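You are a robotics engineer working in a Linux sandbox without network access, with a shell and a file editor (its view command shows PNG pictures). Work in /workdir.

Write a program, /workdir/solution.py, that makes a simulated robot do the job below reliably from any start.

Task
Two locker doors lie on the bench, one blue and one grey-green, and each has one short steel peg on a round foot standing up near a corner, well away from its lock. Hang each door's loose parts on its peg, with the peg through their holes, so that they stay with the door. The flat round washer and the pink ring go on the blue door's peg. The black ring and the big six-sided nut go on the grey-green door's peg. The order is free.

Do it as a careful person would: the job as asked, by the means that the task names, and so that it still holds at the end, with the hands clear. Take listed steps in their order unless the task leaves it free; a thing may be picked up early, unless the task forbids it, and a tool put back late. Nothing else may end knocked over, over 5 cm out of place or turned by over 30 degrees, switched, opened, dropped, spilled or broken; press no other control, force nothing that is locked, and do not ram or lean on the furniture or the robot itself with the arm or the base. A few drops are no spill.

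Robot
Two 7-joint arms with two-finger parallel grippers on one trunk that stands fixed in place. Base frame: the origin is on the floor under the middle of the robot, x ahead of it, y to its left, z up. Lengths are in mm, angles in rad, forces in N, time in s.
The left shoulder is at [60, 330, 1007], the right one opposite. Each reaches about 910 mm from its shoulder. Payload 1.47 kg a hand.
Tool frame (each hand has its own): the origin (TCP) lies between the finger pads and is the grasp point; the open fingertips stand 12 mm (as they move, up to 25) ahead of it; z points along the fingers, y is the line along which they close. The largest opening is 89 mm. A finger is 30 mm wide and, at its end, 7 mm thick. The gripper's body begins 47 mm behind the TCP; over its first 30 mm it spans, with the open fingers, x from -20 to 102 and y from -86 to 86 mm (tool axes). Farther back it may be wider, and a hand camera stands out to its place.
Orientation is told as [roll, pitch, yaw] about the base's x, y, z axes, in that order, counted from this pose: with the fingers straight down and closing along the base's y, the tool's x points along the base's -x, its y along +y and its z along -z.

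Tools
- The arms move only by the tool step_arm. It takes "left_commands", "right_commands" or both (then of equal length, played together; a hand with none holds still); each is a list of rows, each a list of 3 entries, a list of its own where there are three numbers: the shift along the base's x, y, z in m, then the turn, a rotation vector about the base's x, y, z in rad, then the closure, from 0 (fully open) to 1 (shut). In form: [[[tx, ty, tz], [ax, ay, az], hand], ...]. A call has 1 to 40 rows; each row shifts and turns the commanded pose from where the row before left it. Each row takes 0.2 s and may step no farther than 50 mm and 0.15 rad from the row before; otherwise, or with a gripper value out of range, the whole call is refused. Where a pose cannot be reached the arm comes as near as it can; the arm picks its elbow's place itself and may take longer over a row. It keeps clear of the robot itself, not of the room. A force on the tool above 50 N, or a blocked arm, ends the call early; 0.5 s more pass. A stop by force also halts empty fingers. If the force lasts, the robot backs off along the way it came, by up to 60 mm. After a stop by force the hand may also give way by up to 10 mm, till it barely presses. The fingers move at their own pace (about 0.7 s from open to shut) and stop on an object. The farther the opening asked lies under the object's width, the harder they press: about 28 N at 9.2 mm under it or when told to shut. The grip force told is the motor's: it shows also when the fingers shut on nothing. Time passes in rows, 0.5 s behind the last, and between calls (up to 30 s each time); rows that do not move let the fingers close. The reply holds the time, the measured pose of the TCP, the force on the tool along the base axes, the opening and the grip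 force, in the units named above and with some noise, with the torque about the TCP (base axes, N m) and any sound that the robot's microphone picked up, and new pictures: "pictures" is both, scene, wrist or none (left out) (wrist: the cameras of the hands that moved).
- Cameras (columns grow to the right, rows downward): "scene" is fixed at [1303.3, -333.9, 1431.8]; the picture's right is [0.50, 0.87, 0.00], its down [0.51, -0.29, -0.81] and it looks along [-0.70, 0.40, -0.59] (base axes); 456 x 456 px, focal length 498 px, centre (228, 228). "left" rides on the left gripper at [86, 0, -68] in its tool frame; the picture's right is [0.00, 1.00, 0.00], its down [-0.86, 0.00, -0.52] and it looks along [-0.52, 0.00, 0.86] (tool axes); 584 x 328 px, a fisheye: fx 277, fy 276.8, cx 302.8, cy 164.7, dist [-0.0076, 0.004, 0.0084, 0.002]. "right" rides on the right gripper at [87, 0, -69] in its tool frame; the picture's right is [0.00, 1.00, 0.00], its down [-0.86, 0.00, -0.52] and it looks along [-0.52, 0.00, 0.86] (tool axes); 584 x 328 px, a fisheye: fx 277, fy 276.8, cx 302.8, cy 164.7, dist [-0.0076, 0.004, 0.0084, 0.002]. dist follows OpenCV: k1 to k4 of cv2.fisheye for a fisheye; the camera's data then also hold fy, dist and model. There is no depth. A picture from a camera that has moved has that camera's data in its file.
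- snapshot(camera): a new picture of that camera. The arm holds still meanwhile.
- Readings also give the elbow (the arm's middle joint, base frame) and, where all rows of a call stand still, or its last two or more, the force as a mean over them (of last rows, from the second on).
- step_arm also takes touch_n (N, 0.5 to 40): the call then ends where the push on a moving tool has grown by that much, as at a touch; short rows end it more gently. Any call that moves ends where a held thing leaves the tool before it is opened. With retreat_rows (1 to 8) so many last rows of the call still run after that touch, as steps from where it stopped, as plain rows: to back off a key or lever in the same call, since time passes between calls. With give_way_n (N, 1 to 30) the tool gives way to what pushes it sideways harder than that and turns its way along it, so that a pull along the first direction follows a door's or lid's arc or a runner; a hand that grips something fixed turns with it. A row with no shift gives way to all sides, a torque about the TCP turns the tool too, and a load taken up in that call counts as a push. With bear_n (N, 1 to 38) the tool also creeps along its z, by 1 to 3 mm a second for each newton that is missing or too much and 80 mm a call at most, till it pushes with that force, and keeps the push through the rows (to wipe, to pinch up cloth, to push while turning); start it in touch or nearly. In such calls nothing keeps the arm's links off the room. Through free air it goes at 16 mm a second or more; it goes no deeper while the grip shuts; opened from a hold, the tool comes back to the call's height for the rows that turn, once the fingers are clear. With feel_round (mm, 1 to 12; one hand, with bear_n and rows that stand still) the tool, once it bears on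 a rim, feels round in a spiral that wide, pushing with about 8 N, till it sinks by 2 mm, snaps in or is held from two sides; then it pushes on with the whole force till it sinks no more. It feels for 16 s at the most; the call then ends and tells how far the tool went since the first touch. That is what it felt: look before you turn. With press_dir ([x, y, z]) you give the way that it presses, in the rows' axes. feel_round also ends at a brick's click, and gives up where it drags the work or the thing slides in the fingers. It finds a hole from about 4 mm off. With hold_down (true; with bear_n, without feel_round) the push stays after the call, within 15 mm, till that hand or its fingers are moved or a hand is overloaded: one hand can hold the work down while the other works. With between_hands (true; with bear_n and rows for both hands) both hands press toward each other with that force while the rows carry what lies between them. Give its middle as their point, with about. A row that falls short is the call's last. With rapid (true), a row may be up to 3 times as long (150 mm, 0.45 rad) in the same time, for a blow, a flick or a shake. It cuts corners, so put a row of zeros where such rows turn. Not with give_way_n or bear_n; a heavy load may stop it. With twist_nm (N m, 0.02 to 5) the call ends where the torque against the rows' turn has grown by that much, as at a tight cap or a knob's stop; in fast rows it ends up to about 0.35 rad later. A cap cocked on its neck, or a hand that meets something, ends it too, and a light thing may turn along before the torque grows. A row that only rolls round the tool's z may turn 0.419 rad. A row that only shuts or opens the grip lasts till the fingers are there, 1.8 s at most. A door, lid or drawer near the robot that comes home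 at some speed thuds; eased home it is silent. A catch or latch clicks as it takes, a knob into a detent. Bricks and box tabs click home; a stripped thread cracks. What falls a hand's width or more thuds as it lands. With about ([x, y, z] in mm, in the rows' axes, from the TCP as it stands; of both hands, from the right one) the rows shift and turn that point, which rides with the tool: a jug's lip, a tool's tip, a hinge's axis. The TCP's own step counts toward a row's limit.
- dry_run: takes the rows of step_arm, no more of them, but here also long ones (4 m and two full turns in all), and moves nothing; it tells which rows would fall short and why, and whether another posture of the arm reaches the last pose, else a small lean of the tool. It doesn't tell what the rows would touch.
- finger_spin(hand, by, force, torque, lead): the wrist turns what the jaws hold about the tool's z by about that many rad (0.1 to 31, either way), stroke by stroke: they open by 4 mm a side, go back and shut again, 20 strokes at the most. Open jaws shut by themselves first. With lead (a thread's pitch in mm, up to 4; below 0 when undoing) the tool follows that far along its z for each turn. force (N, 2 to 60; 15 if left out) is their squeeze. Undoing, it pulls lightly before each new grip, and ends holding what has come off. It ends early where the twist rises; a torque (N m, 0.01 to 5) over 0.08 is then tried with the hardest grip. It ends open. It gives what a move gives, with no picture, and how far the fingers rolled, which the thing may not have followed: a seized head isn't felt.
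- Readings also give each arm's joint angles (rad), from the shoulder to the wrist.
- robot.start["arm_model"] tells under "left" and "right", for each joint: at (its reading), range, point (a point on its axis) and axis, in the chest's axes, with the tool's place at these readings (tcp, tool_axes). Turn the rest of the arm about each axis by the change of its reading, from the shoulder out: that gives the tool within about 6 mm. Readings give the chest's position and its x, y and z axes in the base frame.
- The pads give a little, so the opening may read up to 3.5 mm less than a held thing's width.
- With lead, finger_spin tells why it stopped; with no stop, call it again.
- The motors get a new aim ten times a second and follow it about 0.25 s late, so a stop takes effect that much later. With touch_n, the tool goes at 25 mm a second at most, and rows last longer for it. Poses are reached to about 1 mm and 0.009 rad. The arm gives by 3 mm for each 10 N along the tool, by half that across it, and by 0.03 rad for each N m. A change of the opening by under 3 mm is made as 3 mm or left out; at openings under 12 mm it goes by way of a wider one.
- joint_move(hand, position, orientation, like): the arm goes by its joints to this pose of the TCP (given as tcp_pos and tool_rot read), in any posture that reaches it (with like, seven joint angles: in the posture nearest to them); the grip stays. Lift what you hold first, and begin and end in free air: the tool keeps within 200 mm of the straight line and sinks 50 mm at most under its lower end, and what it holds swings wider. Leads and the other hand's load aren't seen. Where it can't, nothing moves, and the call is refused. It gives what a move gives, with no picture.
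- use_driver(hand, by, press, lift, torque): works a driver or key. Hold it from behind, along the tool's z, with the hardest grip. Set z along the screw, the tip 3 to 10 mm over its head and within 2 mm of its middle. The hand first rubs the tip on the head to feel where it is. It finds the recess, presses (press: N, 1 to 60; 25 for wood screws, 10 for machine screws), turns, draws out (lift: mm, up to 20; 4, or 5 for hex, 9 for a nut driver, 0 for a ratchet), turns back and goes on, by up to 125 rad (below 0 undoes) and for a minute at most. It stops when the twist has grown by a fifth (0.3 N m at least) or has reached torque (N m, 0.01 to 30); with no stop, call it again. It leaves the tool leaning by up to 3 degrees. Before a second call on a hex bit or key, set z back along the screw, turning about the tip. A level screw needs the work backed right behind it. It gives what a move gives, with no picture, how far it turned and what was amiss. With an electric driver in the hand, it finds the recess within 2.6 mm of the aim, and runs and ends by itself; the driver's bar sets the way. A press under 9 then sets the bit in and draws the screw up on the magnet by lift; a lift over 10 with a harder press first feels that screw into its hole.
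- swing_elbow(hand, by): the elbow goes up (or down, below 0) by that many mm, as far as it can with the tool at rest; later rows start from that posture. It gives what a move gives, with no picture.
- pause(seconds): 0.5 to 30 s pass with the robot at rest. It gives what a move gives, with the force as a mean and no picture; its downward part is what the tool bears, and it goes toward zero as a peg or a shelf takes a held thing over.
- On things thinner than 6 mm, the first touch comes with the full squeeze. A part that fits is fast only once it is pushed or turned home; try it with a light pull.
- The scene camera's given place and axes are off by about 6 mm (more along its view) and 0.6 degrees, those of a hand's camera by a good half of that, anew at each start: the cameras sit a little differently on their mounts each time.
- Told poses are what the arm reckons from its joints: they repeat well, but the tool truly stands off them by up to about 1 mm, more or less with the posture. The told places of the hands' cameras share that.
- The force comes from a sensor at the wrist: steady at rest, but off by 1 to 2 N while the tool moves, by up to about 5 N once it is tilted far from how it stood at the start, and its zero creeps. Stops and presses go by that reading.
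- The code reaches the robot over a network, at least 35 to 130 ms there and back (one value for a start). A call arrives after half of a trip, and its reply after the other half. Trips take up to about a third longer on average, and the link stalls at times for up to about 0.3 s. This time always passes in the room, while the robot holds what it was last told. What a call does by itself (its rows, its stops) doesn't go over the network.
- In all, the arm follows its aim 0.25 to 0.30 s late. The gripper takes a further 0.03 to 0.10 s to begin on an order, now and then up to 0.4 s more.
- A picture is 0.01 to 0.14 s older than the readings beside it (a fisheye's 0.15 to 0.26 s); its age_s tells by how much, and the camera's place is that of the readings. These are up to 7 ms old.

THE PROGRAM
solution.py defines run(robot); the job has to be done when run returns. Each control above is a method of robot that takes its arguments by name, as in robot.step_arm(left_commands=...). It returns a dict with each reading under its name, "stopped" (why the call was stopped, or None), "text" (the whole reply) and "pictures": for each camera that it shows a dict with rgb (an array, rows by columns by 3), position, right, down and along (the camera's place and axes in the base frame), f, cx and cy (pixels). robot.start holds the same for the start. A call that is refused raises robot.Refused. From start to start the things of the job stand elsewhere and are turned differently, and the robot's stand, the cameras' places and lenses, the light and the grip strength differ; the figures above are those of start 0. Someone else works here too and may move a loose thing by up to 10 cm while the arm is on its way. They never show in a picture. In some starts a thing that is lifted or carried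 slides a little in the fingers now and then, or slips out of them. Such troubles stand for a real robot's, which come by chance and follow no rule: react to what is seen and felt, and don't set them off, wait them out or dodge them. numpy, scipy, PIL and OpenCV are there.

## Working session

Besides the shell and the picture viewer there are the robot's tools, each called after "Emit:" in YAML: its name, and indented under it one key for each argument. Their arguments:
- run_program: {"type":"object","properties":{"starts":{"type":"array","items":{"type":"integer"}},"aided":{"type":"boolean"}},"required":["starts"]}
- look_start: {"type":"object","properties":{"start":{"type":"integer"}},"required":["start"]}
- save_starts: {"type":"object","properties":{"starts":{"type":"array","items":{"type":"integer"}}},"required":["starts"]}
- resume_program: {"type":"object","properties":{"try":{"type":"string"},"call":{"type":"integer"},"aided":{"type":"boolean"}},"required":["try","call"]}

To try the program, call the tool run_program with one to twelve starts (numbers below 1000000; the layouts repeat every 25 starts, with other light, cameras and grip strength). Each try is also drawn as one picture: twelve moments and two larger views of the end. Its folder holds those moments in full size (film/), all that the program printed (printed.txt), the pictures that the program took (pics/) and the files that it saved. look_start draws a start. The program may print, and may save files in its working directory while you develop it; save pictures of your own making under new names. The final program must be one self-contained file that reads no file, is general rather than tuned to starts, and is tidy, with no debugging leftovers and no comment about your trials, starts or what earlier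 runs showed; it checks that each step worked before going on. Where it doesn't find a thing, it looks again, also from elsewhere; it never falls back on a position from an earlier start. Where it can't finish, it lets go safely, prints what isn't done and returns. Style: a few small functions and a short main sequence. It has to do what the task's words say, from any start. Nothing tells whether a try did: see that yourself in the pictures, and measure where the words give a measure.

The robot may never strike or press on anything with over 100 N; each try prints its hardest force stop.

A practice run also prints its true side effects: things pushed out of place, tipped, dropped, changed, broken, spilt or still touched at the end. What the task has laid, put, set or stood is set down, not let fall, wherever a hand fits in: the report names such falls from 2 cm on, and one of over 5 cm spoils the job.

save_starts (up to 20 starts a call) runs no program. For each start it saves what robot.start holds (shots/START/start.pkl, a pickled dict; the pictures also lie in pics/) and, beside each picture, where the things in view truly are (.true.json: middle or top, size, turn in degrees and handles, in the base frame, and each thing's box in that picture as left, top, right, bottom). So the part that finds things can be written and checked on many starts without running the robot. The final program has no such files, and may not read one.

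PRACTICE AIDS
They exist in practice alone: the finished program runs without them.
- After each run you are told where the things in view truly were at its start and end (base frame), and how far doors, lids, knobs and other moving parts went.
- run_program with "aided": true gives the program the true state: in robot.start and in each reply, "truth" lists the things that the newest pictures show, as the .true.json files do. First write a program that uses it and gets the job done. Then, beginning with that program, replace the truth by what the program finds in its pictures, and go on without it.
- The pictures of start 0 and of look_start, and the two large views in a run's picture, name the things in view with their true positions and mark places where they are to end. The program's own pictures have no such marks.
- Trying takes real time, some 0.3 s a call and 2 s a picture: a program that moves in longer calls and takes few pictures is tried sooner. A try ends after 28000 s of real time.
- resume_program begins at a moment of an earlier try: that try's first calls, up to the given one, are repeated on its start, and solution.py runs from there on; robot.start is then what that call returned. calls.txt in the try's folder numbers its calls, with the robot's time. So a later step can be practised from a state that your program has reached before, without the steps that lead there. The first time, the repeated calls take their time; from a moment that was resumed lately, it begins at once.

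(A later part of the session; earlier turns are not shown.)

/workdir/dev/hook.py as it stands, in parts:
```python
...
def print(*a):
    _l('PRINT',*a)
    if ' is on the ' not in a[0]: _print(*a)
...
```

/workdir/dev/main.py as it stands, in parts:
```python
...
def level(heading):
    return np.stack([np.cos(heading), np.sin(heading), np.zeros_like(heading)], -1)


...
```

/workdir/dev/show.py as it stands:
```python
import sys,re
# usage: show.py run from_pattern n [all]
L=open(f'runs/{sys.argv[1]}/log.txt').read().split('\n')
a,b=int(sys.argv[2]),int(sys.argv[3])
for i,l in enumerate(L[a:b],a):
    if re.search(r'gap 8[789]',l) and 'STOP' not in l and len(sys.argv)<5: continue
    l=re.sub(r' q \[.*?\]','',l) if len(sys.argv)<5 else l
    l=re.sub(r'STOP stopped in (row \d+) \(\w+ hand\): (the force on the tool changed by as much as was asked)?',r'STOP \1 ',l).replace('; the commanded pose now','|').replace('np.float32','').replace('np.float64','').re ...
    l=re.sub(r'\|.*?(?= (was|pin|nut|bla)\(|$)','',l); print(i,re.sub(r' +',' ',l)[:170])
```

Emit:
resume_program:
  try: "021_start50"
  call: 178
  aided: true

```text
start 50: the program ran to its end; ended at 369 s after 4 calls; force stops 0; side effects: black ring is still touched; picture: runs/022_start50/film.png
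truly, at the start (base frame, mm): washer middle [722.0, 383.0, 781.0], turned 85.0 degrees; blue locker door's stay stud middle [754.0, 145.0, 796.0], turned -90.0 degrees; handle ring middle [624.0, 8.0, 786.0], turned -152.0 degrees; black handle ring middle [850.0, -165.0, 786.0], turned -94.0 degrees; teal locker door's stay stud middle [754.0, -325.0, 796.0], turned -90.0 degrees; big nut middle [692.0, -120.0, 786.0], turned -154.0 degrees
truly, at the end (base frame, mm): washer middle [754.0, 145.0, 796.0], turned 63.0 degrees; blue locker door's stay stud middle [754.0, 145.0, 796.0], turned -90.0 degrees; handle ring middle [754.0, 145.0, 804.0], turned -147.0 degrees; black handle ring middle [756.0, -323.0, 801.0], turned -141.0 degrees; teal locker door's stay stud middle [754.0, -325.0, 796.0], turned -90.0 degrees; big nut middle [756.0, -323.0, 802.0], turned 99.0 degrees; slotted screw middle [794.0, -455.0, 822.0], turned 90.0 degrees; near latch rod of the teal locker door middle [756.0, -483.0, 793.0], slid to 0.0 (shut 0.0, open 16.0); teal locker door middle [894.0, -410.0, 795.0], turned -90.0 degrees; lock cover middle [894.0, -455.0, 804.0], turned -90.0 degrees; middle bench drawer middle [740.0, -190.0, 650.0], slid to 0.0 (shut 0.0, open 328.0); near latch rod of the blue locker door middle [756.0, -13.0, 793.0], slid to 0.0 (shut 0.0, open 16.0); latch spindle of the blue locker door middle [894.0, 15.0, 809.0], turned to 0.0 degrees (shut 0.0, open 60.0); hardwood block middle [974.0, -635.0, 805.0], turned -177.0 degrees; blue locker door middle [894.0, 60.0, 795.0], turned -90.0 degrees; right bench drawer middle [740.0, -684.0, 650.0], slid to 0.0 (shut 0.0, open 328.0)
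truly, parts that move: near latch rod of the teal locker door slides from 0 (shut) to 16 (open) mm: 0 at the start, 0 to 0 on the way, 0 at the end; middle bench drawer slides from 0 (shut) to 328 (open) mm: 0 at the start, 0 to 0 on the way, 0 at the end; near latch rod of the blue locker door slides from 0 (shut) to 16 (open) mm: 0 at the start, 0 to 0 on the way, 0 at the end; right bench drawer slides from 0 (shut) to 328 (open) mm: 0 at the start, 0 to 0 on the way, 0 at the end; latch spindle of the blue locker door turns from 0 (shut) to 60 (open) degrees: 0 at the start, 0 to 0 on the way, 0 at the end; far latch rod of the blue locker door slides from 0 (shut) to 16 (open) mm: -0 at the start, -0 to -0 on the way, 0 at the end; left bench drawer slides from 0 (shut) to 328 (open) mm: 0 at the start, 0 to 0 on the way, 0 at the end; vice jaw slides from 0 (shut) to 80 (open) mm: 0 at the start, 0 to 0 on the way, 0 at the end
start 353.1 [ 752.3 -322.   834.5] 39.3 [-0.4 -2.2  1.5] bla(755,-323,806 y-119 t1) big(755,-323,795 y121 t0) 
wob5 358.5 [ 752.1 -321.8  830.1] 35.6 [-2.4 -2.5  4.7] bla(756,-323,802 y-136 t2) big(756,-323,795 y104 t1) 
wob5 363.9 [ 752.2 -321.8  828. ] 35.6 [-2.7 -2.6  4.7] bla(756,-323,799 y-138 t2) big(756,-323,795 y102 t2) 
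wob12 369.3 [ 752.3 -321.4  822.6] 35.6 [-5.9 -2.1  9.4] bla(756,-323,794 y-141 t2) big(756,-323,795 y99 t1) 
time_s: 369.3
left_tcp_pos: [450.0, 519.2, 1020.4]
left_tool_rot: [-0.002, 0.0, -3.138]
left_ft_force: [0.3, 0.3, 0.0]
left_ft_torque: [-0.02, 0.03, 0.0]
left_finger_gap: 88.8
left_grasp_force: 0.0
left_joint angles: [0.48, -0.232, -0.85, 2.044, -0.185, 1.258, -0.295]
left_elbow: [48.3, 381.1, 1300.
```

Emit:
resume_program:
  try: "021_start53"
  call: 260
  aided: true

```text
start 53: the program ran to its end; ended at 530 s after 4 calls; force stops 0; side effects: black ring is still touched; picture: runs/023_start53/film.png
truly, at the start (base frame, mm): washer middle [691.0, 162.0, 781.0], turned -142.0 degrees; blue locker door's stay stud middle [620.0, 53.0, 796.0], turned -90.0 degrees; handle ring middle [583.0, -253.0, 786.0], turned 119.0 degrees; black handle ring middle [929.0, -218.0, 786.0], turned -167.0 degrees; teal locker door's stay stud middle [620.0, -417.0, 796.0], turned -90.0 degrees; big nut middle [500.0, -285.0, 786.0], turned -174.0 degrees; near latch rod of the blue locker door middle [622.0, -105.0, 793.0], slid to 0.0 (shut 0.0, open 16.0); slotted screw middle [660.0, -547.0, 822.0], turned 90.0 degrees; blue locker door middle [760.0, -32.0, 795.0], turned -90.0 degrees; near latch rod of the teal locker door middle [622.0, -575.0, 793.0], slid to 0.0 (shut 0.0, open 16.0); latch spindle of the blue locker door middle [760.0, -77.0, 809.0], turned to 0.0 degrees (shut 0.0, open 60.0); middle bench drawer middle [640.0, -240.0, 650.0], slid to 0.0 (shut 0.0, open 328.0); teal locker door middle [760.0, -502.0, 795.0], turned -90.0 degrees; lock cover middle [760.0, -547.0, 804.0], turned -90.0 degrees
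truly, at the end (base frame, mm): washer middle [620.0, 53.0, 796.0], turned -153.0 degrees; blue locker door's stay stud middle [620.0, 53.0, 796.0], turned -90.0 degrees; handle ring middle [620.0, 54.0, 804.0], turned 155.0 degrees; black handle ring middle [628.0, -412.0, 813.0], turned 179.0 degrees; teal locker door's stay stud middle [620.0, -417.0, 796.0], turned -90.0 degrees; big nut middle [619.0, -415.0, 801.0], turned 173.0 degrees; slotted screw middle [660.0, -547.0, 822.0], turned 90.0 degrees; near latch rod of the teal locker door middle [622.0, -575.0, 793.0], slid to 0.0 (shut 0.0, open 16.0); teal locker door middle [760.0, -502.0, 795.0], turned -90.0 degrees; lock cover middle [760.0, -547.0, 804.0], turned -90.0 degrees; middle bench drawer middle [640.0, -240.0, 650.0], slid to 0.0 (shut 0.0, open 328.0); slotted screw middle [860.0, -547.0, 817.0], turned -90.0 degrees; near latch rod of the blue locker door middle [622.0, -105.0, 793.0], slid to 0.0 (shut 0.0, open 16.0); far latch rod of the teal locker door middle [898.0, -575.0, 793.0], slid to 0.0 (shut 0.0, open 16.0); latch spindle of the blue locker door middle [760.0, -77.0, 809.0], turned to 0.0 degrees (shut 0.0, open 60.0); right bench drawer middle [640.0, -734.0, 650.0], slid to 0.0 (shut 0.0, open 328.0)
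truly, parts that move: near latch rod of the blue locker door slides from 0 (shut) to 16 (open) mm: 0 at the start, 0 to 0 on the way, 0 at the end; near latch rod of the teal locker door slides from 0 (shut) to 16 (open) mm: 0 at the start, 0 to 0 on the way, 0 at the end; latch spindle of the blue locker door turns from 0 (shut) to 60 (open) degrees: 0 at the start, 0 to 0 on the way, 0 at the end; middle bench drawer slides from 0 (shut) to 328 (open) mm: 0 at the start, 0 to 0 on the way, 0 at the end; right bench drawer slides from 0 (shut) to 328 (open) mm: 0 at the start, 0 to 0 on the way, 0 at the end; far latch rod of the teal locker door slides from 0 (shut) to 16 (open) mm: 0 at the start, 0 to 0 on the way, 0 at the end; far latch rod of the blue locker door slides from 0 (shut) to 16 (open) mm: -0 at the start, -0 to -0 on the way, 0 at the end; left bench drawer slides from 0 (shut) to 328 (open) mm: 0 at the start, 0 to 0 on the way, 0 at the end
start 513.3 [ 618.7 -415.   836.7] 39.6 [-0.9 -1.4  4.5] bla(622,-414,808 y171 t0) big(622,-415,795 y172 t0) 
wob5 518.7 [ 619.3 -412.9  835.8] 36.0 [-0.3  0.2  5.1] bla(626,-412,803 y-176 t10) big(621,-415,795 y174 t1) 
wob5 524.1 [ 618.3 -412.5  835.6] 36.0 [0.4 0.2 4.1] bla(625,-412,803 y-179 t10) big(619,-415,795 y174 t0) 
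wob12 529.6 [ 621.2 -412.5  835.1] 36.0 [ 0.1  0.4 11.3] bla(628,-412,803 y179 t10) big(619,-415,795 y173 t0) 
time_s: 529.6
left_tcp_pos: [450.4, 519.3, 1020.2]
left_tool_rot: [-0.005, -0.009, 3.135]
left_ft_force: [0.3, -0.1, -0.3]
left_ft_torque: [0.03, 0.05, 0.0]
left_finger_gap: 88.8
left_grasp_force: 0.0
left_joint angles: [0.497, -0.229, -0.862, 2.039, -0.188, 1.265, -0.3]
left_elbow: [50.0, 381.0, 12
```

```bash
cd /workdir && python3 -c "import mujoco; print(mujoco.__version__)"; python3 dev/show.py 021_start53 529 640 | grep -v "  see" | cut -c1-165 | head -70
```

```text
3.10.0
529 PICK SETBACK there was no room for the fingers
530 PRINT Setback with the nut: there was no room for the fingers.
531 LET_GO
532  592.2 r tcp [577.0 -397.0 827.5] rot [0.0 -0.0 2.82] gap 32.9 F [0.2 0.3 -0.6] nut(572,-396,783 y169 t0)
533  593.2 r tcp [576.6 -396.7 854.7] rot [0.0 0.0 2.82] gap 32.9 F [0.1 0.5 -0.9] 
534 LET_GO -> None
535  594.7 r tcp [575.4 -397.5 990.6] rot [0.0 0.0 2.82] gap 32.9 F [-0.1 0.7 -0.6] 
536  596.9 r tcp [450.1 -519.6 1020.2] rot [0.0 0.0 3.14] gap 32.9 F [0.1 0.6 -0.9] 
537 INSPECT nut [571.85 -395.13 793.0]
546 INSPECT -> [571.98 -395.73 795.03]
547 PICK nut grey-green
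548 PLAN_GRASP [571.98 -395.73 795.03] [618.21 -417.52 795.49]
549 PLAN_GRASP -> [571.69 -394.93 810.73 -1.22 0.3]
551  607.6 r tcp [572.2 -394.9 865.6] rot [0.0 0.3 1.92] gap 32.4 F [0.0 0.7 -0.7] 
552  615.1 r tcp [573.1 -395.2 814.5] rot [0.0 0.3 1.92] gap 32.4 F [0.5 0.7 -0.9] STOP row 34 nut(572,-396,783 y169 t0)
553  616.6 r tcp [572.9 -395.2 814.8] rot [-0.0 0.3 1.92] gap 31.9 F [2.3 -0.5 -0.8] PIC92 nut(572,-396,783 y169 t0)
554  617.7 r tcp [572.7 -394.3 816.6] rot [-0.0 0.3 1.92] gap 31.9 F [3.0 0.4 -2.1] nut(572,-396,783 y169 t0)
555  618.7 r tcp [571.9 -395.4 816.9] rot [-0.0 0.3 1.92] gap 24.0 F [0.1 0.4 -0.8] nut(572,-397,783 y170 t0)
556 LIFT
557  619.5 r tcp [571.8 -395.1 818.5] rot [-0.0 0.3 1.92] gap 24.0 F [0.0 0.5 -1.0] nut(572,-397,785 y170 t0)
558  622.3 r tcp [572.1 -395.3 860.0] rot [-0.0 0.3 1.92] gap 24.0 F [0.0 0.3 -1.4] nut(572,-397,827 y170 t0)
559  623.1 r tcp [572.1 -395.2 858.9] rot [-0.0 0.3 1.92] gap 24.0 F [0.0 0.4 -1.3] nut(572,-397,825 y170 t0)
560 LIFT -> False
561 PICK -> [-3.19 0.44 17.42]
562 HANG nut [-3.19 0.44 17.42] grey-green
563  625.5 r tcp [559.2 -407.7 858.6] rot [0.0 0.3 2.98] gap 24.0 F [0.0 0.4 -1.2] nut(560,-408,825 y-129 t0)
564  626.9 r tcp [559.4 -407.7 858.6] rot [0.0 0.3 2.98] gap 24.0 F [0.0 0.6 -1.1] PIC93 nut(561,-408,825 y-129 t0)
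567 LOWER_ONTO_PEG nut [-3.03 -0.09 17.47] [618.71 -416.02 795.0]
568  629.0 r tcp [616.2 -417.3 859.4] rot [-0.0 0.3 2.99] gap 24.0 F [-0.1 0.6 -1.0] nut(617,-417,826 y-129 t0)
569  631.2 r tcp [615.9 -415.7 859.1] rot [-0.0 0.3 2.99] gap 24.0 F [0.0 0.3 -1.0] PIC94 nut(617,-416,826 y-129 t0)
571  632.7 r tcp [616.9 -416.0 850.0] rot [-0.0 0.3 2.99] gap 24.0 F [-0.1 0.4 -1.1] bla(620,-417,795 y170 t0) nut(618,-416,816 y-129 t0)
572  635.1 r tcp [617.0 -416.2 840.7] rot [-0.0 0.3 2.99] gap 24.0 F [0.2 0.4 -0.6] STOP row 9 bla(620,-417,795 y170 t0) nut(618,-416,807 y-129 t0)
573  636.5 r tcp [617.0 -416.2 840.7] rot [-0.0 0.3 2.99] gap 24.0 F [0.0 0.4 -0.5] PIC95 bla(620,-417,795 y170 t0) nut(618,-416,807 y-129 t0)
575 LOWER_ONTO_PEG -> False
576  637.6 r tcp [616.6 -416.2 842.7] rot [-0.0 0.3 2.99] gap 24.0 F [0.1 0.4 -1.3] bla(620,-417,795 y170 t0) nut(618,-416,809 y-129 t0)
577  639.2 r tcp [617.0 -415.4 858.4] rot [-0.0 0.3 2.99] gap 24.0 F [-0.1 0.5 -1.3] nut(618,-415,825 y-129 t0)
578  640.1 r tcp [617.4 -417.0 859.0] rot [-0.0 0.3 2.99] gap 24.0 F [0.1 0.6 -1.2] nut(619,-417,825 y-129 t0)
579  641.1 r tcp [558.5 -407.3 858.6] rot [-0.0 0.3 2.99] gap 24.0 F [0.0 0.8 -1.2] nut(560,-407,825 y-129 t0)
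580  642.5 r tcp [558.8 -407.6 858.4] rot [-0.0 0.3 2.99] gap 24.0 F [0.0 0.5 -1.3] PIC96 nut(560,-408,825 y-129 t0)
583 LOWER_ONTO_PEG nut [-3.03 -0.09 17.47] [618.46 -417.02 795.0]
584  643.8 r tcp [616.6 -416.7 858.6] rot [0.0 0.3 2.99] gap 24.0 F [0.0 0.6 -1.2] nut(618,-417,825 y-129 t0)
585  645.2 r tcp [616.3 -416.6 858.3] rot [0.0 0.3 2.99] gap 24.0 F [0.0 0.6 -1.2] PIC97 nut(617,-417,825 y-129 t0)
587  646.5 r tcp [616.3 -416.9 850.8] rot [0.0 0.3 2.99] gap 24.0 F [0.2 0.6 -1.2] bla(620,-417,795 y170 t0) nut(617,-417,817 y-129 t0)
588  648.9 r tcp [616.6 -416.8 840.5] rot [0.0 0.3 2.99] gap 24.0 F [0.4 0.8 -0.4] STOP row 9 bla(620,-417,795 y170 t0) nut(618,-417,807 y-129 t0)
589  650.3 r tcp [616.6 -416.8 840.5] rot [0.0 0.3 2.99] gap 24.0 F [0.2 0.7 -0.5] PIC98 bla(620,-417,795 y170 t0) nut(618,-417,807 y-129 t0)
591 LOWER_ONTO_PEG -> False
592  651.5 r tcp [616.7 -417.0 842.6] rot [0.0 0.3 2.99] gap 24.0 F [-0.1 0.6 -1.0] bla(620,-417,795 y170 t0) nut(618,-417,809 y-129 t0)
593  653.1 r tcp [616.4 -417.3 858.4] rot [0.01 0.3 2.99] gap 24.0 F [0.1 0.7 -0.9] nut(618,-417,825 y-129 t0)
594  653.9 r tcp [617.1 -416.0 858.9] rot [0.0 0.3 2.99] gap 24.0 F [0.0 0.5 -1.3] nut(618,-416,825 y-129 t0)
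595  655.1 r tcp [558.3 -407.7 858.2] rot [-0.0 0.3 2.99] gap 24.0 F [-0.4 0.8 -1.1] nut(559,-408,825 y-129 t0)
596  656.5 r tcp [558.3 -408.0 857.8] rot [-0.0 0.3 2.99] gap 24.0 F [-0.1 0.5 -0.9] PIC99 nut(559,-408,824 y-129 t0)
599 LOWER_ONTO_PEG nut [-4.21 0.1 17.1] [618.46 -416.52 795.0]
600  657.8 r tcp [617.9 -416.5 858.7] rot [0.0 0.3 2.99] gap 24.0 F [-0.4 0.6 -1.0] nut(619,-417,825 y-129 t0)
601  659.3 r tcp [617.1 -416.3 858.8] rot [0.0 0.3 2.99] gap 24.0 F [0.1 0.6 -1.1] PIC100 nut(618,-417,825 y-129 t0)
603  660.6 r tcp [617.6 -415.9 851.1] rot [0.0 0.3 2.99] gap 24.0 F [0.0 0.6 -1.1] nut(618,-416,817 y-129 t0)
604  663.0 r tcp [617.3 -416.3 840.6] rot [0.0 0.3 2.99] gap 24.0 F [0.3 0.6 -0.3] STOP row 9 bla(620,-417,795 y170 t0) nut(618,-417,807 y-129 t0)
605  664.5 r tcp [617.3 -416.3 840.6] rot [0.0 0.3 2.99] gap 24.0 F [0.0 0.6 -0.5] PIC101 bla(620,-417,795 y170 t0) nut(618,-417,807 y-129 t0)
607 LOWER_ONTO_PEG -> False
608  665.6 r tcp [617.2 -416.4 842.5] rot [0.0 0.3 2.99] gap 24.0 F [0.0 0.5 -1.1] bla(620,-417,795 y170 t0) nut(618,-417,809 y-129 t0)
609  667.2 r tcp [617.1 -415.8 858.1] rot [0.0 0.3 2.99] gap 24.0 F [-0.1 0.6 -1.2] nut(618,-416,825 y-129 t0)
610  668.0 r tcp [616.8 -416.8 859.4] rot [0.0 0.3 2.99] gap 24.0 F [0.0 0.7 -1.2] nut(618,-417,826 y-129 t0)
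611  669.2 r tcp [560.6 -407.8 858.1] rot [-0.0 0.3 2.99] gap 24.0 F [0.0 0.3 -1.1] nut(562,-408,824 y-129 t0)
612  670.6 r tcp [560.6 -407.7 858.0] rot [-0.0 0.3 2.99] gap 24.0 F [0.0 0.5 -1.2] PIC102 nut(562,-408,824 y-129 t0)
615 LOWER_ONTO_PEG nut [-3.26 -0.05 17.4] [618.71 -416.02 795.0]
616  671.9 r tcp [616.9 -416.7 858.7] rot [-0.0 0.3 2.99] gap 24.0 F [-0.2 0.7 -0.8] nut(618,-417,825 y-129 t0)
617  673.3 r tcp [616.7 -416.2 858.5] rot [-0.0 0.3 2.99] gap 24.0 F [0.0 0.7 -1.0] PIC103 nut(618,-416,825 y-129 t0)
619  674.6 r tcp [616.8 -415.7 850.6] rot [-0.0 0.3 2.99] gap 24.0 F [0.0 0.7 -1.1] bla(620,-417,795 y170 t0) nut(618,-416,817 y-129 t0)
620  677.0 r tcp [617.0 -416.1 840.6] rot [-0.0 0.3 2.99] gap 24.0 F [0.0 0.6 -0.5] STOP row 9 bla(620,-417,795 y170 t0) nut(618,-416,807 y-129 t0)
621  678.4 r tcp [617.0 -416.1 840.6] rot [-0.0 0.3 2.99] gap 24.0 F [-0.1 0.7 -0.7] PIC104 bla(620,-417,795 y170 t0) nut(618,-416,807 y-129 t0)
623 LOWER_ONTO_PEG -> False
```

```bash
mkdir -p /workdir/dev/model && cd /workdir/dev/model && cat > toy.py <<'E'
"""My own toy model of ring, nut and peg (from measured sizes), to compare insertion motions."""
import numpy as np, mujoco, sys
from numpy.linalg import norm
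from scipy.spatial.transform import Rotation as R
UP=np.array([0,0,1.]); level=lambda h:np.array([np.cos(h),np.sin(h),0])
def tool_axes(h,t):
    a=level(h); return np.column_stack([np.cos(t)*a+np.sin(t)*UP,np.cross(a,UP),np.sin(t)*a-np.cos(t)*UP])
def q(M): x=R.from_matrix(M).as_quat(); return f"{x[3]} {x[0]} {x[1]} {x[2]}"
def v(a): return ' '.join(str(x/1000) for x in a)
def hexa(ri,ro,h,m):
    return ''.join(f'<geom type="box" size="{v([(ro-ri)/2,ro*np.tan(np.pi/6),h/2])}" pos="{v((ri+ro)/2*level(k*np.pi/3))}" euler="0 0 {k*np.pi/3}" mass="{m/6}"/>' for k in range(6))
class Toy:
    def __init__(s,rng,tilt,skew,ryaw,nutxy,mu=0.5,mup=0.8,tc=0.004,rtilt=0.0):
        # heading 0; ring centre over the peg, underside at 828; its flats turned by skew from the pads
        s.rng=rng; s.A0=A=tool_axes(0,tilt); depth=5.25; sl=np.tan(tilt)
        ahead=(min(depth/sl,30*np.cos(tilt))-depth*sl)/2+rng.normal(0,1)
        tip=np.array([-ahead,0,828+1.5]); s.p0=tip-A@[-15,0,25.4]
        gap=41.2*np.cos(np.pi/6-abs(skew)); s.g0=gap
        fing=''.join(f'<body pos="{v([0,k*(gap/2+5),5.4])}" gravcomp="1"><joint name="f{k}" type="slide" axis="0 {-k} 0" damping="150" armature="0.3"/><geom type="box" size="{v([15,5,20])}" mass="0.05" friction="{mup}" priority="1" contype="2" conaffinity="1"/></body>' for k in (-1,1))
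        xml=f'''<mujoco><compiler angle="radian"/><option timestep="0.001" cone="elliptic" impratio="10" integrator="implicitfast"/>
<default><geom friction="{mu}" solref="{tc} 1" solimp="0.95 0.99 0.001"/></default><worldbody>
<geom type="plane" size="1 1 1" pos="0 0 0.783"/><geom type="cylinder" size="0.013 0.006" pos="0 0 0.789"/><geom type="cylinder" size="0.0042 0.007" pos="0 0 0.802"/>
<body name="nut" pos="{v([*nutxy,801.5])}" euler="0 0 {np.pi/2+skew+ryaw}"><freejoint/>{hexa(6.7,12,13,0.035)}</body>
<body name="ring" pos="{v([0,0,834])}" quat="{q((R.from_euler('y',rtilt)*R.from_euler('z',np.pi/2+skew)).as_matrix())}"><freejoint/>{hexa(12.1,17.85,12,0.03)}</body>
<body name="hand" pos="{v(s.p0)}" gravcomp="1"><inertial pos="0 0 0" mass="2" diaginertia="0.02 0.02 0.02"/>
<joint name="x" type="slide" axis="1 0 0" damping="250"/><joint name="y" type="slide" axis="0 1 0" damping="250"/><joint name="z" type="slide" axis="0 0 1" damping="200"/>
<joint name="a" axis="1 0 0" damping="2"/><joint name="b" axis="0 1 0" damping="2"/><joint name="c" axis="0 0 1" damping="2"/>
<body quat="{q(A)}" gravcomp="1">{fing}</body></body></worldbody>
<equality><joint joint1="f-1" joint2="f1" solref="0.003 1"/></equality>
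<actuator><position joint="x" kp="4500"/><position joint="y" kp="4500"/><position joint="z" kp="3000"/><position joint="a" kp="33"/><position joint="b" kp="33"/><position joint="c" kp="33"/><motor joint="f-1"/><motor joint="f1"/></actuator></mujoco>'''
        s.m=mujoco.MjModel.from_xml_string(xml); s.d=mujoco.MjData(s.m); s.d.ctrl[6:]=28
        s.aim=np.zeros(3); s.rot=R.identity(); s.lag=np.zeros(6); s.err=np.zeros(6); s.stopped=False; s.fmax=0
        s.m.opt.gravity[2]=0; s.wait(0.1); s.m.opt.gravity[2]=-9.81; s.wait(0.2)
    def tick(s):
        want=np.r_[s.aim/1000,s.rot.as_euler('XYZ')]+s.err
        s.lag+=(want-s.lag)*0.1; s.d.ctrl[:6]=s.lag; mujoco.mj_step(s.m,s.d,20)
    def wait(s,t):
        for _ in range(int(t/0.02)): s.tick()
    @property
    def tcp(s): return s.p0+s.d.qpos[14:17]*1000
    @property
    def axes(s): return R.from_euler('XYZ',s.d.qpos[17:20]).as_matrix()@s.A0
    @property
    def force(s): return -(s.d.actuator_force[:3]-s.d.qvel[12:15]*[250,250,200])
    @property
    def gap(s): return s.g0-s.d.qpos[20:22].sum()*1000
    def where(s,p): return s.tcp+s.axes@p
    def in_tool(s,p): return (p-s.tcp)@s.axes
    def rows(s,rows,about=None,touch=None,bear=None,press=-UP):
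        s.stopped=False; f0=s.force.copy(); arm=np.zeros(3) if about is None else np.array(about,float)
        e0=s.err.copy(); e1=np.r_[s.rng.normal(0,0.0004,3),s.rng.normal(0,0.004,3)]; n=len(rows)*10; i=0
        for shift,turn in rows:
            dr=R.from_rotvec(np.array(turn)/10)
            for _ in range(10):
                i+=1; s.err=e0+(e1-e0)*min(i/min(n,30),1)
                new=dr.apply(arm); s.aim=s.aim+shift/10+arm-new; arm=new; s.rot=dr*s.rot
                if bear: s.aim=s.aim+press*np.clip((bear+s.force@press)*1.0*0.02,-0.3,0.3)
                s.tick(); s.fmax=max(s.fmax,norm(s.force))
                if touch and i%5==0 and -(s.force-f0)@shift/norm(shift)>touch:
                    s.wait(0.1); s.stopped=True
                    s.aim=s.tcp-s.p0-s.err[:3]*1000-0.1*s.force; s.wait(0.5); return
        s.wait(0.5)
    def play(s,shift=0*UP,turn=0*UP,step=40,rows=1,about=None,touch_n=None,bear_n=None):
        rows=int(np.clip(np.ceil(max(norm(shift)/step,norm(turn)/0.14)),rows,40))
        s.rows([(shift/rows,turn/rows)]*rows,about,touch_n,bear_n)
    def feel(s,shift,force=2,step=1.5): s.play(shift,step=step,touch_n=force)
    def state(s):
        mujoco.mj_forward(s.m,s.d); out={}
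        for n in ('ring','nut'):
            b=s.d.body(n); M=b.xmat.reshape(3,3); t=np.arccos(min(M[2,2],1)); r,h=(19,6) if n=='ring' else (13,6.5)
            out[n]=(b.xpos*1000,b.xpos[2]*1000-h*np.cos(t)-r*np.sin(t),np.degrees(t),np.degrees(np.arctan2(M[1,0],M[0,0])))
        return out
    def tag(s):
        o=s.state(); return f"{o['ring'][1]-800:.0f}/t{o['ring'][2]:.0f}/d{(o['ring'][3]-o['nut'][3]+30)%60-30:.0f}/F{s.force[2]:.0f}"

def trial(seed,strategy,flat=None,yawerr=3,verbose=False,**kw):
    rng=np.random.default_rng(seed)
    if flat is None: flat=rng.random()<0.5
    skew=0.0 if flat else rng.choice([-1,1])*rng.uniform(0.22,0.52)
    r=2.4*np.sqrt(rng.random()); nutxy=(r*level(rng.uniform(0,7)))[:2]
    p=dict(mu=rng.uniform(0.3,0.8),mup=rng.uniform(0.5,1.0),tc=rng.choice([0.003,0.005]),rtilt=rng.normal(0,0.015)); p.update(kw)
    h=Toy(rng,rng.choice([0.3,0.3,0.45,0.6,0.85]),skew,np.radians(rng.normal(0,yawerr)),nutxy,**p)
    o=h.state(); held=h.in_tool(o['ring'][0]+6*UP+rng.normal(0,[0.4,0.4,0.6]))
    nut=np.r_[nutxy+rng.normal(0,0.4,2),808]; flat_dir=np.radians(o['nut'][3]+rng.normal(0,1.5))
    h.log=[]; h.note=lambda:h.log.append(h.tag())
    said=strategy(h,held,nut,flat_dir)
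    o=h.state(); z=o['ring'][1]
    if z<799.5 and o['ring'][2]<4: res='ok'
    else:
        h.play(20*UP,step=4); res='stuck' if h.state()['nut'][1]>798 else 'pivot' if o['ring'][2]>3.5 else 'miss'
    if said!=(res=='ok'): res+='!'
    if verbose: print(seed,'flat' if flat else 'skew',{k:round(float(x),3) for k,x in p.items()},' '.join(h.log),res,round(h.gap,1),round(h.fmax))
    return res,flat

def old(h,held,nut,flat):
    push=level(flat); dip=0.25*np.cross(push,UP)
    edge=h.in_tool(h.where(held)-12*UP-12.1*push); beside=nut-19.1*push
    h.play(beside+14*UP-h.where(edge),dip,rows=3,about=h.axes@edge)
    h.feel(beside-10*UP-h.where(edge)); h.note()
    h.feel(15*push+1.5*UP,4,step=1); h.note()
    h.play(1.5*push,-dip,rows=8,about=h.axes@edge); h.note()
    z=h.tcp[2]; h.feel(-6*UP,10,step=1); h.note()
    if h.tcp[2]>z-1.5: return False
    h.play(-3.5*push); h.feel(-14*UP,15); h.note(); return True

def stats(strategy,n=100,**kw):
    from multiprocessing import Pool
    from functools import partial
    from collections import Counter
    with Pool(2) as p: r=p.map(partial(trial,strategy=strategy,**kw),range(n))
    print(strategy.__name__,kw,'flat',dict(Counter(a for a,f in r if f)),'skew',dict(Counter(a for a,f in r if not f)),flush=True)
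    return [i for i,(a,f) in enumerate(r) if a!='ok']
if __name__=='__main__':
    for i in range(14): trial(i,old,verbose=True)
    stats(old)
E
time python3 toy.py
```

```text
0 skew {'mu': 0.756, 'mup': 0.803, 'tc': 0.003, 'rtilt': 0.014} 3/t14/d-10/F1 3/t14/d-20/F-0 8/t0/d-19/F10 8/t0/d-19/F7 miss 35.5 23
1 skew {'mu': 0.512, 'mup': 0.914, 'tc': 0.005, 'rtilt': 0.009} 2/t14/d-16/F2 3/t14/d-18/F1 8/t0/d-17/F9 8/t0/d-17/F7 miss 35.3 21
2 flat {'mu': 0.346, 'mup': 0.8, 'tc': 0.005, 'rtilt': -0.005} 2/t14/d-2/F2 3/t14/d-3/F1 5/t1/d-0/F-0 1/t1/d-0/F4 -5/t0/d0/F6 ok 35.3 16
3 flat {'mu': 0.591, 'mup': 0.547, 'tc': 0.003, 'rtilt': -0.03} 2/t14/d1/F1 4/t14/d0/F-0 5/t2/d-0/F-0 2/t2/d-0/F8 -5/t0/d0/F5 ok 35.5 15
4 skew {'mu': 0.488, 'mup': 0.901, 'tc': 0.005, 'rtilt': 0.002} 2/t14/d-1/F2 4/t12/d1/F-1 3/t4/d-0/F0 1/t4/d-0/F9 -5/t0/d-0/F6 ok 40.5 17
5 skew {'mu': 0.492, 'mup': 0.704, 'tc': 0.005, 'rtilt': -0.012} 3/t14/d3/F1 4/t12/d16/F-0 8/t1/d16/F11 8/t0/d15/F7 miss 35.4 21
6 skew {'mu': 0.616, 'mup': 0.837, 'tc': 0.003, 'rtilt': 0.02} 3/t13/d-12/F2 4/t11/d-16/F0 8/t0/d-17/F9 8/t0/d-17/F7 miss 35.5 21
7 skew {'mu': 0.737, 'mup': 0.503, 'tc': 0.005, 'rtilt': 0.02} 2/t14/d-2/F2 4/t13/d-2/F0 5/t5/d-1/F2 3/t7/d-0/F3 1/t6/d-0/F5 stuck! 35.4 16
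8 flat {'mu': 0.694, 'mup': 0.935, 'tc': 0.003, 'rtilt': -0.014} 2/t14/d-3/F2 3/t14/d1/F0 5/t1/d0/F-0 3/t2/d0/F3 miss 35.6 17
9 skew {'mu': 0.758, 'mup': 0.93, 'tc': 0.003, 'rtilt': 0.004} 2/t15/d-1/F2 3/t13/d-3/F0 8/t0/d-2/F7 8/t0/d-4/F6 miss 36.4 18
10 skew {'mu': 0.368, 'mup': 0.845, 'tc': 0.003, 'rtilt': 0.013} 2/t14/d3/F1 3/t13/d-0/F-0 4/t5/d0/F-0 3/t4/d0/F3 -5/t0/d1/F18 ok 40.0 16
11 flat {'mu': 0.314, 'mup': 0.574, 'tc': 0.003, 'rtilt': 0.009} 2/t14/d0/F1 3/t14/d-0/F-0 5/t2/d0/F0 1/t1/d0/F4 -5/t0/d0/F6 ok 35.5 15
12 flat {'mu': 0.39, 'mup': 0.675, 'tc': 0.003, 'rtilt': -0.009} 2/t14/d4/F2 3/t15/d3/F1 8/t1/d3/F9 8/t1/d3/F7 miss 35.6 20
13 skew {'mu': 0.773, 'mup': 0.807, 'tc': 0.005, 'rtilt': 0.0} 2/t15/d-6/F1 3/t14/d-6/F1 8/t0/d-9/F9 8/t0/d-10/F6 miss 38.2 19
old {} flat {'ok': 28, 'miss': 15} skew {'miss': 43, 'ok': 8, 'stuck!': 1, 'pivot': 3, 'stuck': 2}
real	1m37.622s
user	2m49.167s
sys	0m0.140s
```

```bash
cd /workdir/dev/model && cat > s1.py <<'E'
from toy import *
def wobble(h,about,force,lean=0.05,n=25):
    k=np.arange(n); leans=np.minimum(np.minimum(k,k[::-1])/4,1)[:,None]*lean*np.array([level(a) for a in k*np.pi/4])
    h.rows([(0*UP,t) for t in np.diff(leans,axis=0)],about,bear=force)
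def base(h,held,nut,flat,hole=12.1,wig=0,twist=0,bear=None,lev=2.0,dipa=0.25,frac=0.0):
    push=level(flat); dip=dipa*np.cross(push,UP); side=np.cross(push,UP)
    mid=h.in_tool(h.where(held)-12*UP); edge=h.in_tool(h.where(mid)-hole*push); beside=nut-(hole+7)*push
    h.play(beside+14*UP-h.where(edge),dip,rows=3,about=h.axes@edge)
    h.feel(beside-10*UP-h.where(edge)); h.note()
    h.feel(15*push+0.5*UP,4,step=1); h.note()
    if wig or twist:
        pat=np.array([1,-1,-1,1]*2)
        h.rows([(p*wig*side*(1-i/12)+push/8,p*twist*UP) for i,p in enumerate(pat)],h.axes@mid); h.note(); lev-=1
    h.feel(-5*UP,3,step=1); h.note()
    z=h.where(mid)[2]
    h.play(lev*push,-dip,rows=8,about=h.axes@(mid+frac*(mid-edge)),bear_n=bear); h.note()
    h.play(rows=5,bear_n=5); h.note()
    if h.where(mid)[2]>z+1.2: return False
    h.play(-2*push)
    wobble(h,h.axes@mid,10); h.note()
    return h.where(mid)[2]<z-5
def v1(*a): return base(*a)
def v1b(*a): return base(*a,bear=4)
def v2(*a): return base(*a,wig=2,bear=4)
def v2t(*a): return base(*a,twist=0.1,bear=4)
def v3(h,held,nut,flat): return base(h,held,nut,flat+np.pi/6,hole=14,bear=4)
if __name__=='__main__':
    for i in range(6): trial(i,v1b,flat=True,verbose=True)
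    for s in (old,v1,v1b,v2,v2t,v3): stats(s,50,flat=True)
E
time python3 s1.py
```

```text
0 flat {'mu': 0.32, 'mup': 0.508, 'tc': 0.003, 'rtilt': 0.005} 2/t14/d-4/F1 3/t14/d-1/F1 3/t14/d-0/F2 4/t1/d-0/F2 3/t2/d0/F3 -5/t0/d-0/F9 ok 35.5 12
1 flat {'mu': 0.372, 'mup': 0.974, 'tc': 0.003, 'rtilt': 0.007} 2/t15/d1/F1 3/t14/d-0/F1 3/t14/d-0/F2 4/t1/d0/F2 2/t2/d0/F3 -5/t0/d-0/F10 ok 35.6 12
2 flat {'mu': 0.707, 'mup': 0.546, 'tc': 0.003, 'rtilt': 0.017} 2/t14/d1/F2 3/t14/d2/F2 3/t14/d2/F2 8/t0/d1/F4 8/t0/d2/F5 8/t0/d0/F9 miss 35.6 11
3 flat {'mu': 0.701, 'mup': 0.791, 'tc': 0.003, 'rtilt': -0.003} 2/t14/d6/F2 3/t14/d15/F1 3/t14/d15/F2 8/t0/d14/F4 8/t0/d14/F5 8/t0/d13/F9 miss 35.6 12
4 flat {'mu': 0.788, 'mup': 0.54, 'tc': 0.003, 'rtilt': -0.0} 2/t14/d1/F1 3/t14/d4/F0 3/t14/d4/F1 8/t1/d3/F5 8/t1/d2/F5 -5/t0/d-0/F9 ok 35.5 10
5 flat {'mu': 0.558, 'mup': 0.643, 'tc': 0.005, 'rtilt': 0.002} 2/t14/d2/F2 3/t14/d-3/F0 3/t14/d-3/F2 7/t2/d-1/F3 5/t2/d-0/F4 -5/t0/d-0/F9 ok 35.4 12
old {'flat': True} flat {'ok': 33, 'miss': 17} skew {}
v1 {'flat': True} flat {'ok': 38, 'miss': 12} skew {}
v1b {'flat': True} flat {'ok': 38, 'miss': 12} skew {}
v2 {'flat': True} flat {'ok': 38, 'miss': 11, 'pivot': 1} skew {}
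v2t {'flat': True} flat {'ok': 39, 'miss': 10, 'pivot': 1} skew {}
v3 {'flat': True} flat {'miss': 41, 'ok': 8, 'pivot': 1} skew {}
real	6m28.381s
user	11m25.524s
sys	0m0.298s
```

```bash
cd /workdir/dev/model && cat > s2.py <<'E'
from toy import *
from s1 import wobble
def base(h,held,nut,flat,hole=12.1,wig=0,twist=0,bear=None,lev=2.0,dipa=0.25,off=4,up=1.2,touch=True,push_n=4):
    push=level(flat); dip=dipa*np.cross(push,UP); side=np.cross(push,UP)
    mid=h.in_tool(h.where(held)-12*UP); edge=h.in_tool(h.where(mid)-hole*push); beside=nut-(hole+off)*push
    h.play(beside+14*UP-h.where(edge),dip,rows=3,about=h.axes@edge)
    h.feel(beside-10*UP-h.where(edge)); h.note()
    h.play(up*UP)
    h.feel((off+8)*push,push_n,step=1); h.note()
    if wig or twist:
        pat=np.array([1,-1,-1,1]*2)
        h.rows([(p*wig*side*(1-i/12)+push/8,p*twist*UP) for i,p in enumerate(pat)],h.axes@mid); h.note(); lev-=1
    if touch: h.feel(-5*UP,3,step=1); h.note()
    z=h.where(mid)[2]
    h.play(lev*push,-dip,rows=8,about=h.axes@mid,bear_n=bear); h.note()
    wobble(h,h.axes@mid,5,n=17); h.note()
    if h.where(mid)[2]>z+0.5: return False
    h.play(-2*push)
    wobble(h,h.axes@mid,10); h.note()
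    return h.where(mid)[2]<z-5
def a1(*a): return base(*a,bear=4)
def a2(*a): return base(*a,bear=4,twist=0.1)
def a3(*a): return base(*a,bear=4,wig=2)
def a4(*a): return base(*a,bear=4,dipa=0.33,up=1.5)
if __name__=='__main__':
    for s in (a1,a2,a3,a4):
        bad=stats(s,50,flat=True)
        for i in bad[:5]: trial(i,s,flat=True,verbose=True)
E
time python3 s2.py
```

```text
a1 {'flat': True} flat {'ok': 45, 'miss': 4, 'stuck!': 1} skew {}
3 flat {'mu': 0.701, 'mup': 0.791, 'tc': 0.003, 'rtilt': -0.003} 3/t14/d6/F1 3/t14/d10/F0 3/t15/d9/F1 8/t0/d9/F3 8/t0/d7/F4 8/t0/d6/F9 miss 35.6 12
13 flat {'mu': 0.706, 'mup': 0.631, 'tc': 0.003, 'rtilt': 0.006} 3/t15/d-5/F2 3/t14/d-9/F1 3/t14/d-9/F2 8/t0/d-8/F4 8/t0/d-8/F4 8/t0/d-9/F9 miss 35.6 11
14 flat {'mu': 0.651, 'mup': 0.93, 'tc': 0.003, 'rtilt': 0.019} 3/t15/d-0/F1 4/t14/d1/F-0 3/t14/d0/F2 8/t1/d0/F4 8/t1/d-0/F4 3/t4/d0/F1 stuck! 35.5 11
17 flat {'mu': 0.579, 'mup': 0.684, 'tc': 0.003, 'rtilt': 0.0} 3/t14/d2/F2 4/t14/d4/F-0 3/t14/d3/F1 8/t0/d2/F5 8/t0/d-2/F5 8/t0/d-2/F10 miss 35.6 11
30 flat {'mu': 0.346, 'mup': 0.796, 'tc': 0.003, 'rtilt': 0.035} 3/t14/d2/F1 3/t14/d-3/F0 3/t14/d-3/F1 8/t1/d-4/F3 8/t0/d-4/F5 8/t0/d-4/F9 miss 35.6 11
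a2 {'flat': True} flat {'ok': 49, 'miss': 1} skew {}
3 flat {'mu': 0.701, 'mup': 0.791, 'tc': 0.003, 'rtilt': -0.003} 3/t14/d6/F1 3/t14/d10/F0 3/t14/d2/F-0 3/t14/d2/F1 8/t0/d2/F4 8/t1/d1/F4 8/t1/d-1/F9 miss 35.6 11
a3 {'flat': True} flat {'ok': 47, 'miss': 2, 'pivot': 1} skew {}
3 flat {'mu': 0.701, 'mup': 0.791, 'tc': 0.003, 'rtilt': -0.003} 3/t14/d6/F1 3/t14/d10/F0 3/t14/d5/F-0 3/t14/d5/F1 8/t0/d5/F4 8/t0/d3/F4 8/t0/d2/F9 miss 35.6 11
13 flat {'mu': 0.706, 'mup': 0.631, 'tc': 0.003, 'rtilt': 0.006} 3/t15/d-5/F2 3/t14/d-9/F1 3/t14/d-6/F2 3/t14/d-6/F2 8/t0/d-5/F4 8/t0/d-6/F4 8/t0/d-6/F9 miss 35.6 12
14 flat {'mu': 0.651, 'mup': 0.93, 'tc': 0.003, 'rtilt': 0.019} 3/t15/d-0/F1 4/t14/d1/F-0 4/t14/d1/F-1 3/t14/d1/F1 7/t2/d1/F4 7/t3/d0/F5 5/t6/d-0/F10 pivot 35.5 11
a4 {'flat': True} flat {'ok': 45, 'miss': 4, 'stuck!': 1} skew {}
3 flat {'mu': 0.701, 'mup': 0.791, 'tc': 0.003, 'rtilt': -0.003} 1/t19/d7/F2 2/t19/d9/F0 2/t19/d8/F1 8/t0/d8/F4 8/t0/d6/F4 8/t0/d5/F9 miss 35.6 12
13 flat {'mu': 0.706, 'mup': 0.631, 'tc': 0.003, 'rtilt': 0.006} 1/t19/d-6/F1 2/t19/d-10/F0 2/t19/d-10/F2 8/t0/d-9/F4 8/t0/d-9/F4 8/t0/d-10/F9 miss 35.6 11
14 flat {'mu': 0.651, 'mup': 0.93, 'tc': 0.003, 'rtilt': 0.019} 2/t19/d-0/F2 2/t19/d1/F-0 2/t19/d1/F1 8/t0/d1/F4 8/t1/d0/F4 1/t3/d0/F9 stuck! 35.5 11
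17 flat {'mu': 0.579, 'mup': 0.684, 'tc': 0.003, 'rtilt': 0.0} 1/t19/d2/F1 2/t19/d3/F-0 2/t18/d3/F1 8/t0/d2/F5 8/t0/d-1/F5 8/t1/d-1/F10 miss 35.6 11
30 flat {'mu': 0.346, 'mup': 0.796, 'tc': 0.003, 'rtilt': 0.035} 1/t19/d2/F1 2/t19/d-4/F0 2/t19/d-3/F2 8/t1/d-3/F3 8/t0/d-4/F5 8/t0/d-5/F9 miss 35.6 11
real	5m10.586s
user	8m56.068s
sys	0m0.200s
```

```bash
cd /workdir/dev/model && cat > s3.py <<'E'
from toy import *
def wobble(h,about,force,lean=0.05,n=25):
    k=np.arange(n); leans=np.minimum(np.minimum(k,k[::-1])/4,1)[:,None]*lean*np.array([level(a) for a in k*np.pi/4])
    h.rows([(0*UP,t) for t in np.diff(leans,axis=0)],about,bear=force)
def base(h,held,nut,flat,twists=(0,.1,0,-.1,0,.1,0,-.1,0),creep=1.0,lev=1.0,off=4,up=1.2,lean=0.05,w1=17,bear=4,again=False):
    hole=12.1; push=level(flat); dip=0.25*np.cross(push,UP)
    mid=h.in_tool(h.where(held)-12*UP); edge=h.in_tool(h.where(mid)-hole*push); beside=nut-(hole+off)*push
    h.play(beside+14*UP-h.where(edge),dip,rows=3,about=h.axes@edge)
    h.feel(beside-10*UP-h.where(edge)); h.note()
    h.play(up*UP)
    h.feel((off+8)*push,4,step=1); h.note()
    d=np.diff(twists); h.rows([(creep*push/len(d),t*UP) for t in d],h.axes@mid); h.note()
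    if again: h.feel(4*push,3,step=1)
    h.feel(-5*UP,3,step=1); h.note()
    z=h.where(mid)[2]
    h.play(lev*push,-dip,rows=8,about=h.axes@mid,bear_n=bear); h.note()
    if w1: wobble(h,h.axes@mid,5,n=w1)
    else: h.play(rows=8,bear_n=5)
    h.note()
    if h.where(mid)[2]>z+0.5: return False
    h.play(-2*push)
    wobble(h,h.axes@mid,10,lean); h.note()
    return h.where(mid)[2]<z-5
T2=(0,.14,.28,.14,0,-.14,-.28,-.14,0,.14,0,-.14,0,.07,0,-.07,0)
def a2(*a): return base(*a)
def b1(*a): return base(*a,twists=T2,creep=1.5)
def b2(*a): return base(*a,twists=T2,creep=1.5,again=True)
if __name__=='__main__':
    for s in (a2,b1,b2):
        bad=stats(s,60,flat=True,yawerr=12)
        for i in bad[:4]: trial(i,s,flat=True,verbose=True,yawerr=12)
    bad=stats(b1,40,flat=False)
    for i in bad[:6]: trial(i,b1,flat=False,verbose=True)
E
time python3 s3.py
```

```text
a2 {'flat': True, 'yawerr': 12} flat {'ok': 49, 'miss': 11} skew {}
3 flat {'mu': 0.701, 'mup': 0.791, 'tc': 0.003, 'rtilt': -0.003} 3/t14/d25/F2 4/t14/d-28/F-0 4/t14/d30/F0 4/t14/d-30/F2 8/t0/d29/F4 8/t0/d27/F4 8/t0/d26/F9 miss 35.6 11
4 flat {'mu': 0.788, 'mup': 0.54, 'tc': 0.003, 'rtilt': -0.0} 3/t14/d7/F1 4/t14/d8/F0 4/t14/d7/F-0 4/t14/d7/F1 8/t0/d6/F4 8/t0/d6/F5 8/t0/d5/F9 miss 35.6 11
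10 flat {'mu': 0.714, 'mup': 0.575, 'tc': 0.005, 'rtilt': 0.002} 3/t14/d-11/F1 4/t14/d-11/F0 4/t13/d-8/F0 4/t13/d-8/F1 8/t0/d-6/F4 8/t0/d-6/F4 8/t0/d-6/F9 miss 35.4 10
13 flat {'mu': 0.706, 'mup': 0.631, 'tc': 0.003, 'rtilt': 0.006} 3/t15/d-22/F1 4/t14/d-25/F1 4/t14/d-24/F2 4/t14/d-24/F2 8/t0/d-23/F4 8/t0/d-24/F4 8/t0/d-25/F9 miss 35.6 12
b1 {'flat': True, 'yawerr': 12} flat {'ok': 56, 'miss': 4} skew {}
3 flat {'mu': 0.701, 'mup': 0.791, 'tc': 0.003, 'rtilt': -0.003} 3/t14/d25/F2 4/t14/d-28/F-0 4/t14/d16/F-0 4/t14/d17/F2 8/t0/d16/F4 8/t0/d14/F4 8/t0/d13/F9 miss 35.6 11
13 flat {'mu': 0.706, 'mup': 0.631, 'tc': 0.003, 'rtilt': 0.006} 3/t15/d-22/F1 4/t14/d-25/F1 4/t13/d-22/F2 4/t14/d-21/F2 8/t0/d-21/F3 8/t0/d-24/F4 8/t0/d-24/F9 miss 35.6 12
35 flat {'mu': 0.768, 'mup': 0.973, 'tc': 0.003, 'rtilt': 0.0} 3/t14/d17/F1 4/t15/d16/F-0 4/t14/d8/F-0 4/t14/d8/F1 8/t0/d7/F4 8/t0/d7/F4 8/t0/d6/F9 miss 35.6 11
37 flat {'mu': 0.334, 'mup': 0.851, 'tc': 0.003, 'rtilt': 0.008} 3/t14/d-28/F1 4/t14/d-27/F0 4/t12/d-27/F-0 4/t12/d-27/F1 8/t2/d20/F4 8/t1/d19/F5 8/t0/d18/F10 miss 35.6 11
b2 {'flat': True, 'yawerr': 12} flat {'ok': 56, 'miss': 4} skew {}
3 flat {'mu': 0.701, 'mup': 0.791, 'tc': 0.003, 'rtilt': -0.003} 3/t14/d25/F2 4/t14/d-28/F-0 4/t14/d16/F-0 4/t14/d16/F1 8/t0/d15/F4 8/t0/d12/F5 8/t0/d10/F9 miss 35.6 11
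13 flat {'mu': 0.706, 'mup': 0.631, 'tc': 0.003, 'rtilt': 0.006} 3/t15/d-22/F1 4/t14/d-25/F1 4/t13/d-22/F2 4/t14/d-21/F1 8/t0/d-21/F4 8/t0/d-22/F4 8/t0/d-22/F9 miss 35.6 14
35 flat {'mu': 0.768, 'mup': 0.973, 'tc': 0.003, 'rtilt': 0.0} 3/t14/d17/F1 4/t15/d16/F-0 4/t14/d8/F-0 4/t14/d7/F1 8/t0/d7/F4 8/t0/d6/F5 8/t0/d4/F9 miss 35.6 11
37 flat {'mu': 0.334, 'mup': 0.851, 'tc': 0.003, 'rtilt': 0.008} 3/t14/d-28/F1 4/t14/d-27/F0 4/t12/d-27/F-0 4/t13/d-27/F2 8/t2/d24/F4 8/t1/d22/F5 8/t0/d22/F10 miss 35.6 11
b1 {'flat': False} flat {} skew {'ok': 25, 'miss': 7, 'pivot': 3, 'stuck!': 4, 'pivot!': 1}
2 skew {'mu': 0.6, 'mup': 0.864, 'tc': 0.003, 'rtilt': -0.005} 3/t14/d-9/F1 5/t12/d-17/F0 5/t12/d-13/F0 5/t13/d-12/F1 8/t1/d-9/F4 8/t0/d-10/F4 8/t0/d-11/F9 miss 35.6 11
6 skew {'mu': 0.794, 'mup': 0.816, 'tc': 0.005, 'rtilt': 0.015} 3/t13/d9/F1 4/t14/d22/F-0 4/t14/d18/F1 4/t13/d18/F2 8/t0/d18/F4 8/t0/d18/F4 8/t0/d17/F9 miss 35.4 12
9 skew {'mu': 0.658, 'mup': 0.958, 'tc': 0.005, 'rtilt': 0.006} 3/t14/d17/F2 4/t14/d18/F0 4/t13/d-0/F-0 3/t13/d-0/F1 6/t7/d-1/F6 6/t6/d-1/F5 6/t5/d-2/F9 pivot 35.3 11
10 skew {'mu': 0.556, 'mup': 0.568, 'tc': 0.005, 'rtilt': 0.013} 3/t14/d-18/F2 4/t14/d-19/F0 4/t14/d-14/F-0 4/t14/d-14/F1 8/t0/d-14/F4 8/t0/d-15/F5 8/t0/d-16/F9 miss 35.3 11
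14 skew {'mu': 0.621, 'mup': 0.774, 'tc': 0.005, 'rtilt': 0.0} 3/t14/d8/F2 4/t14/d13/F0 4/t14/d-0/F0 4/t14/d-0/F2 7/t3/d-0/F5 8/t1/d-1/F5 7/t1/d-1/F9 miss 35.4 11
15 skew {'mu': 0.586, 'mup': 0.573, 'tc': 0.005, 'rtilt': 0.008} 2/t14/d1/F1 3/t13/d0/F-0 3/t13/d1/F-0 2/t13/d1/F1 2/t10/d-0/F3 2/t8/d-0/F4 -1/t6/d0/F8 stuck! 35.4 11
real	6m9.539s
user	11m4.548s
sys	0m0.185s
```

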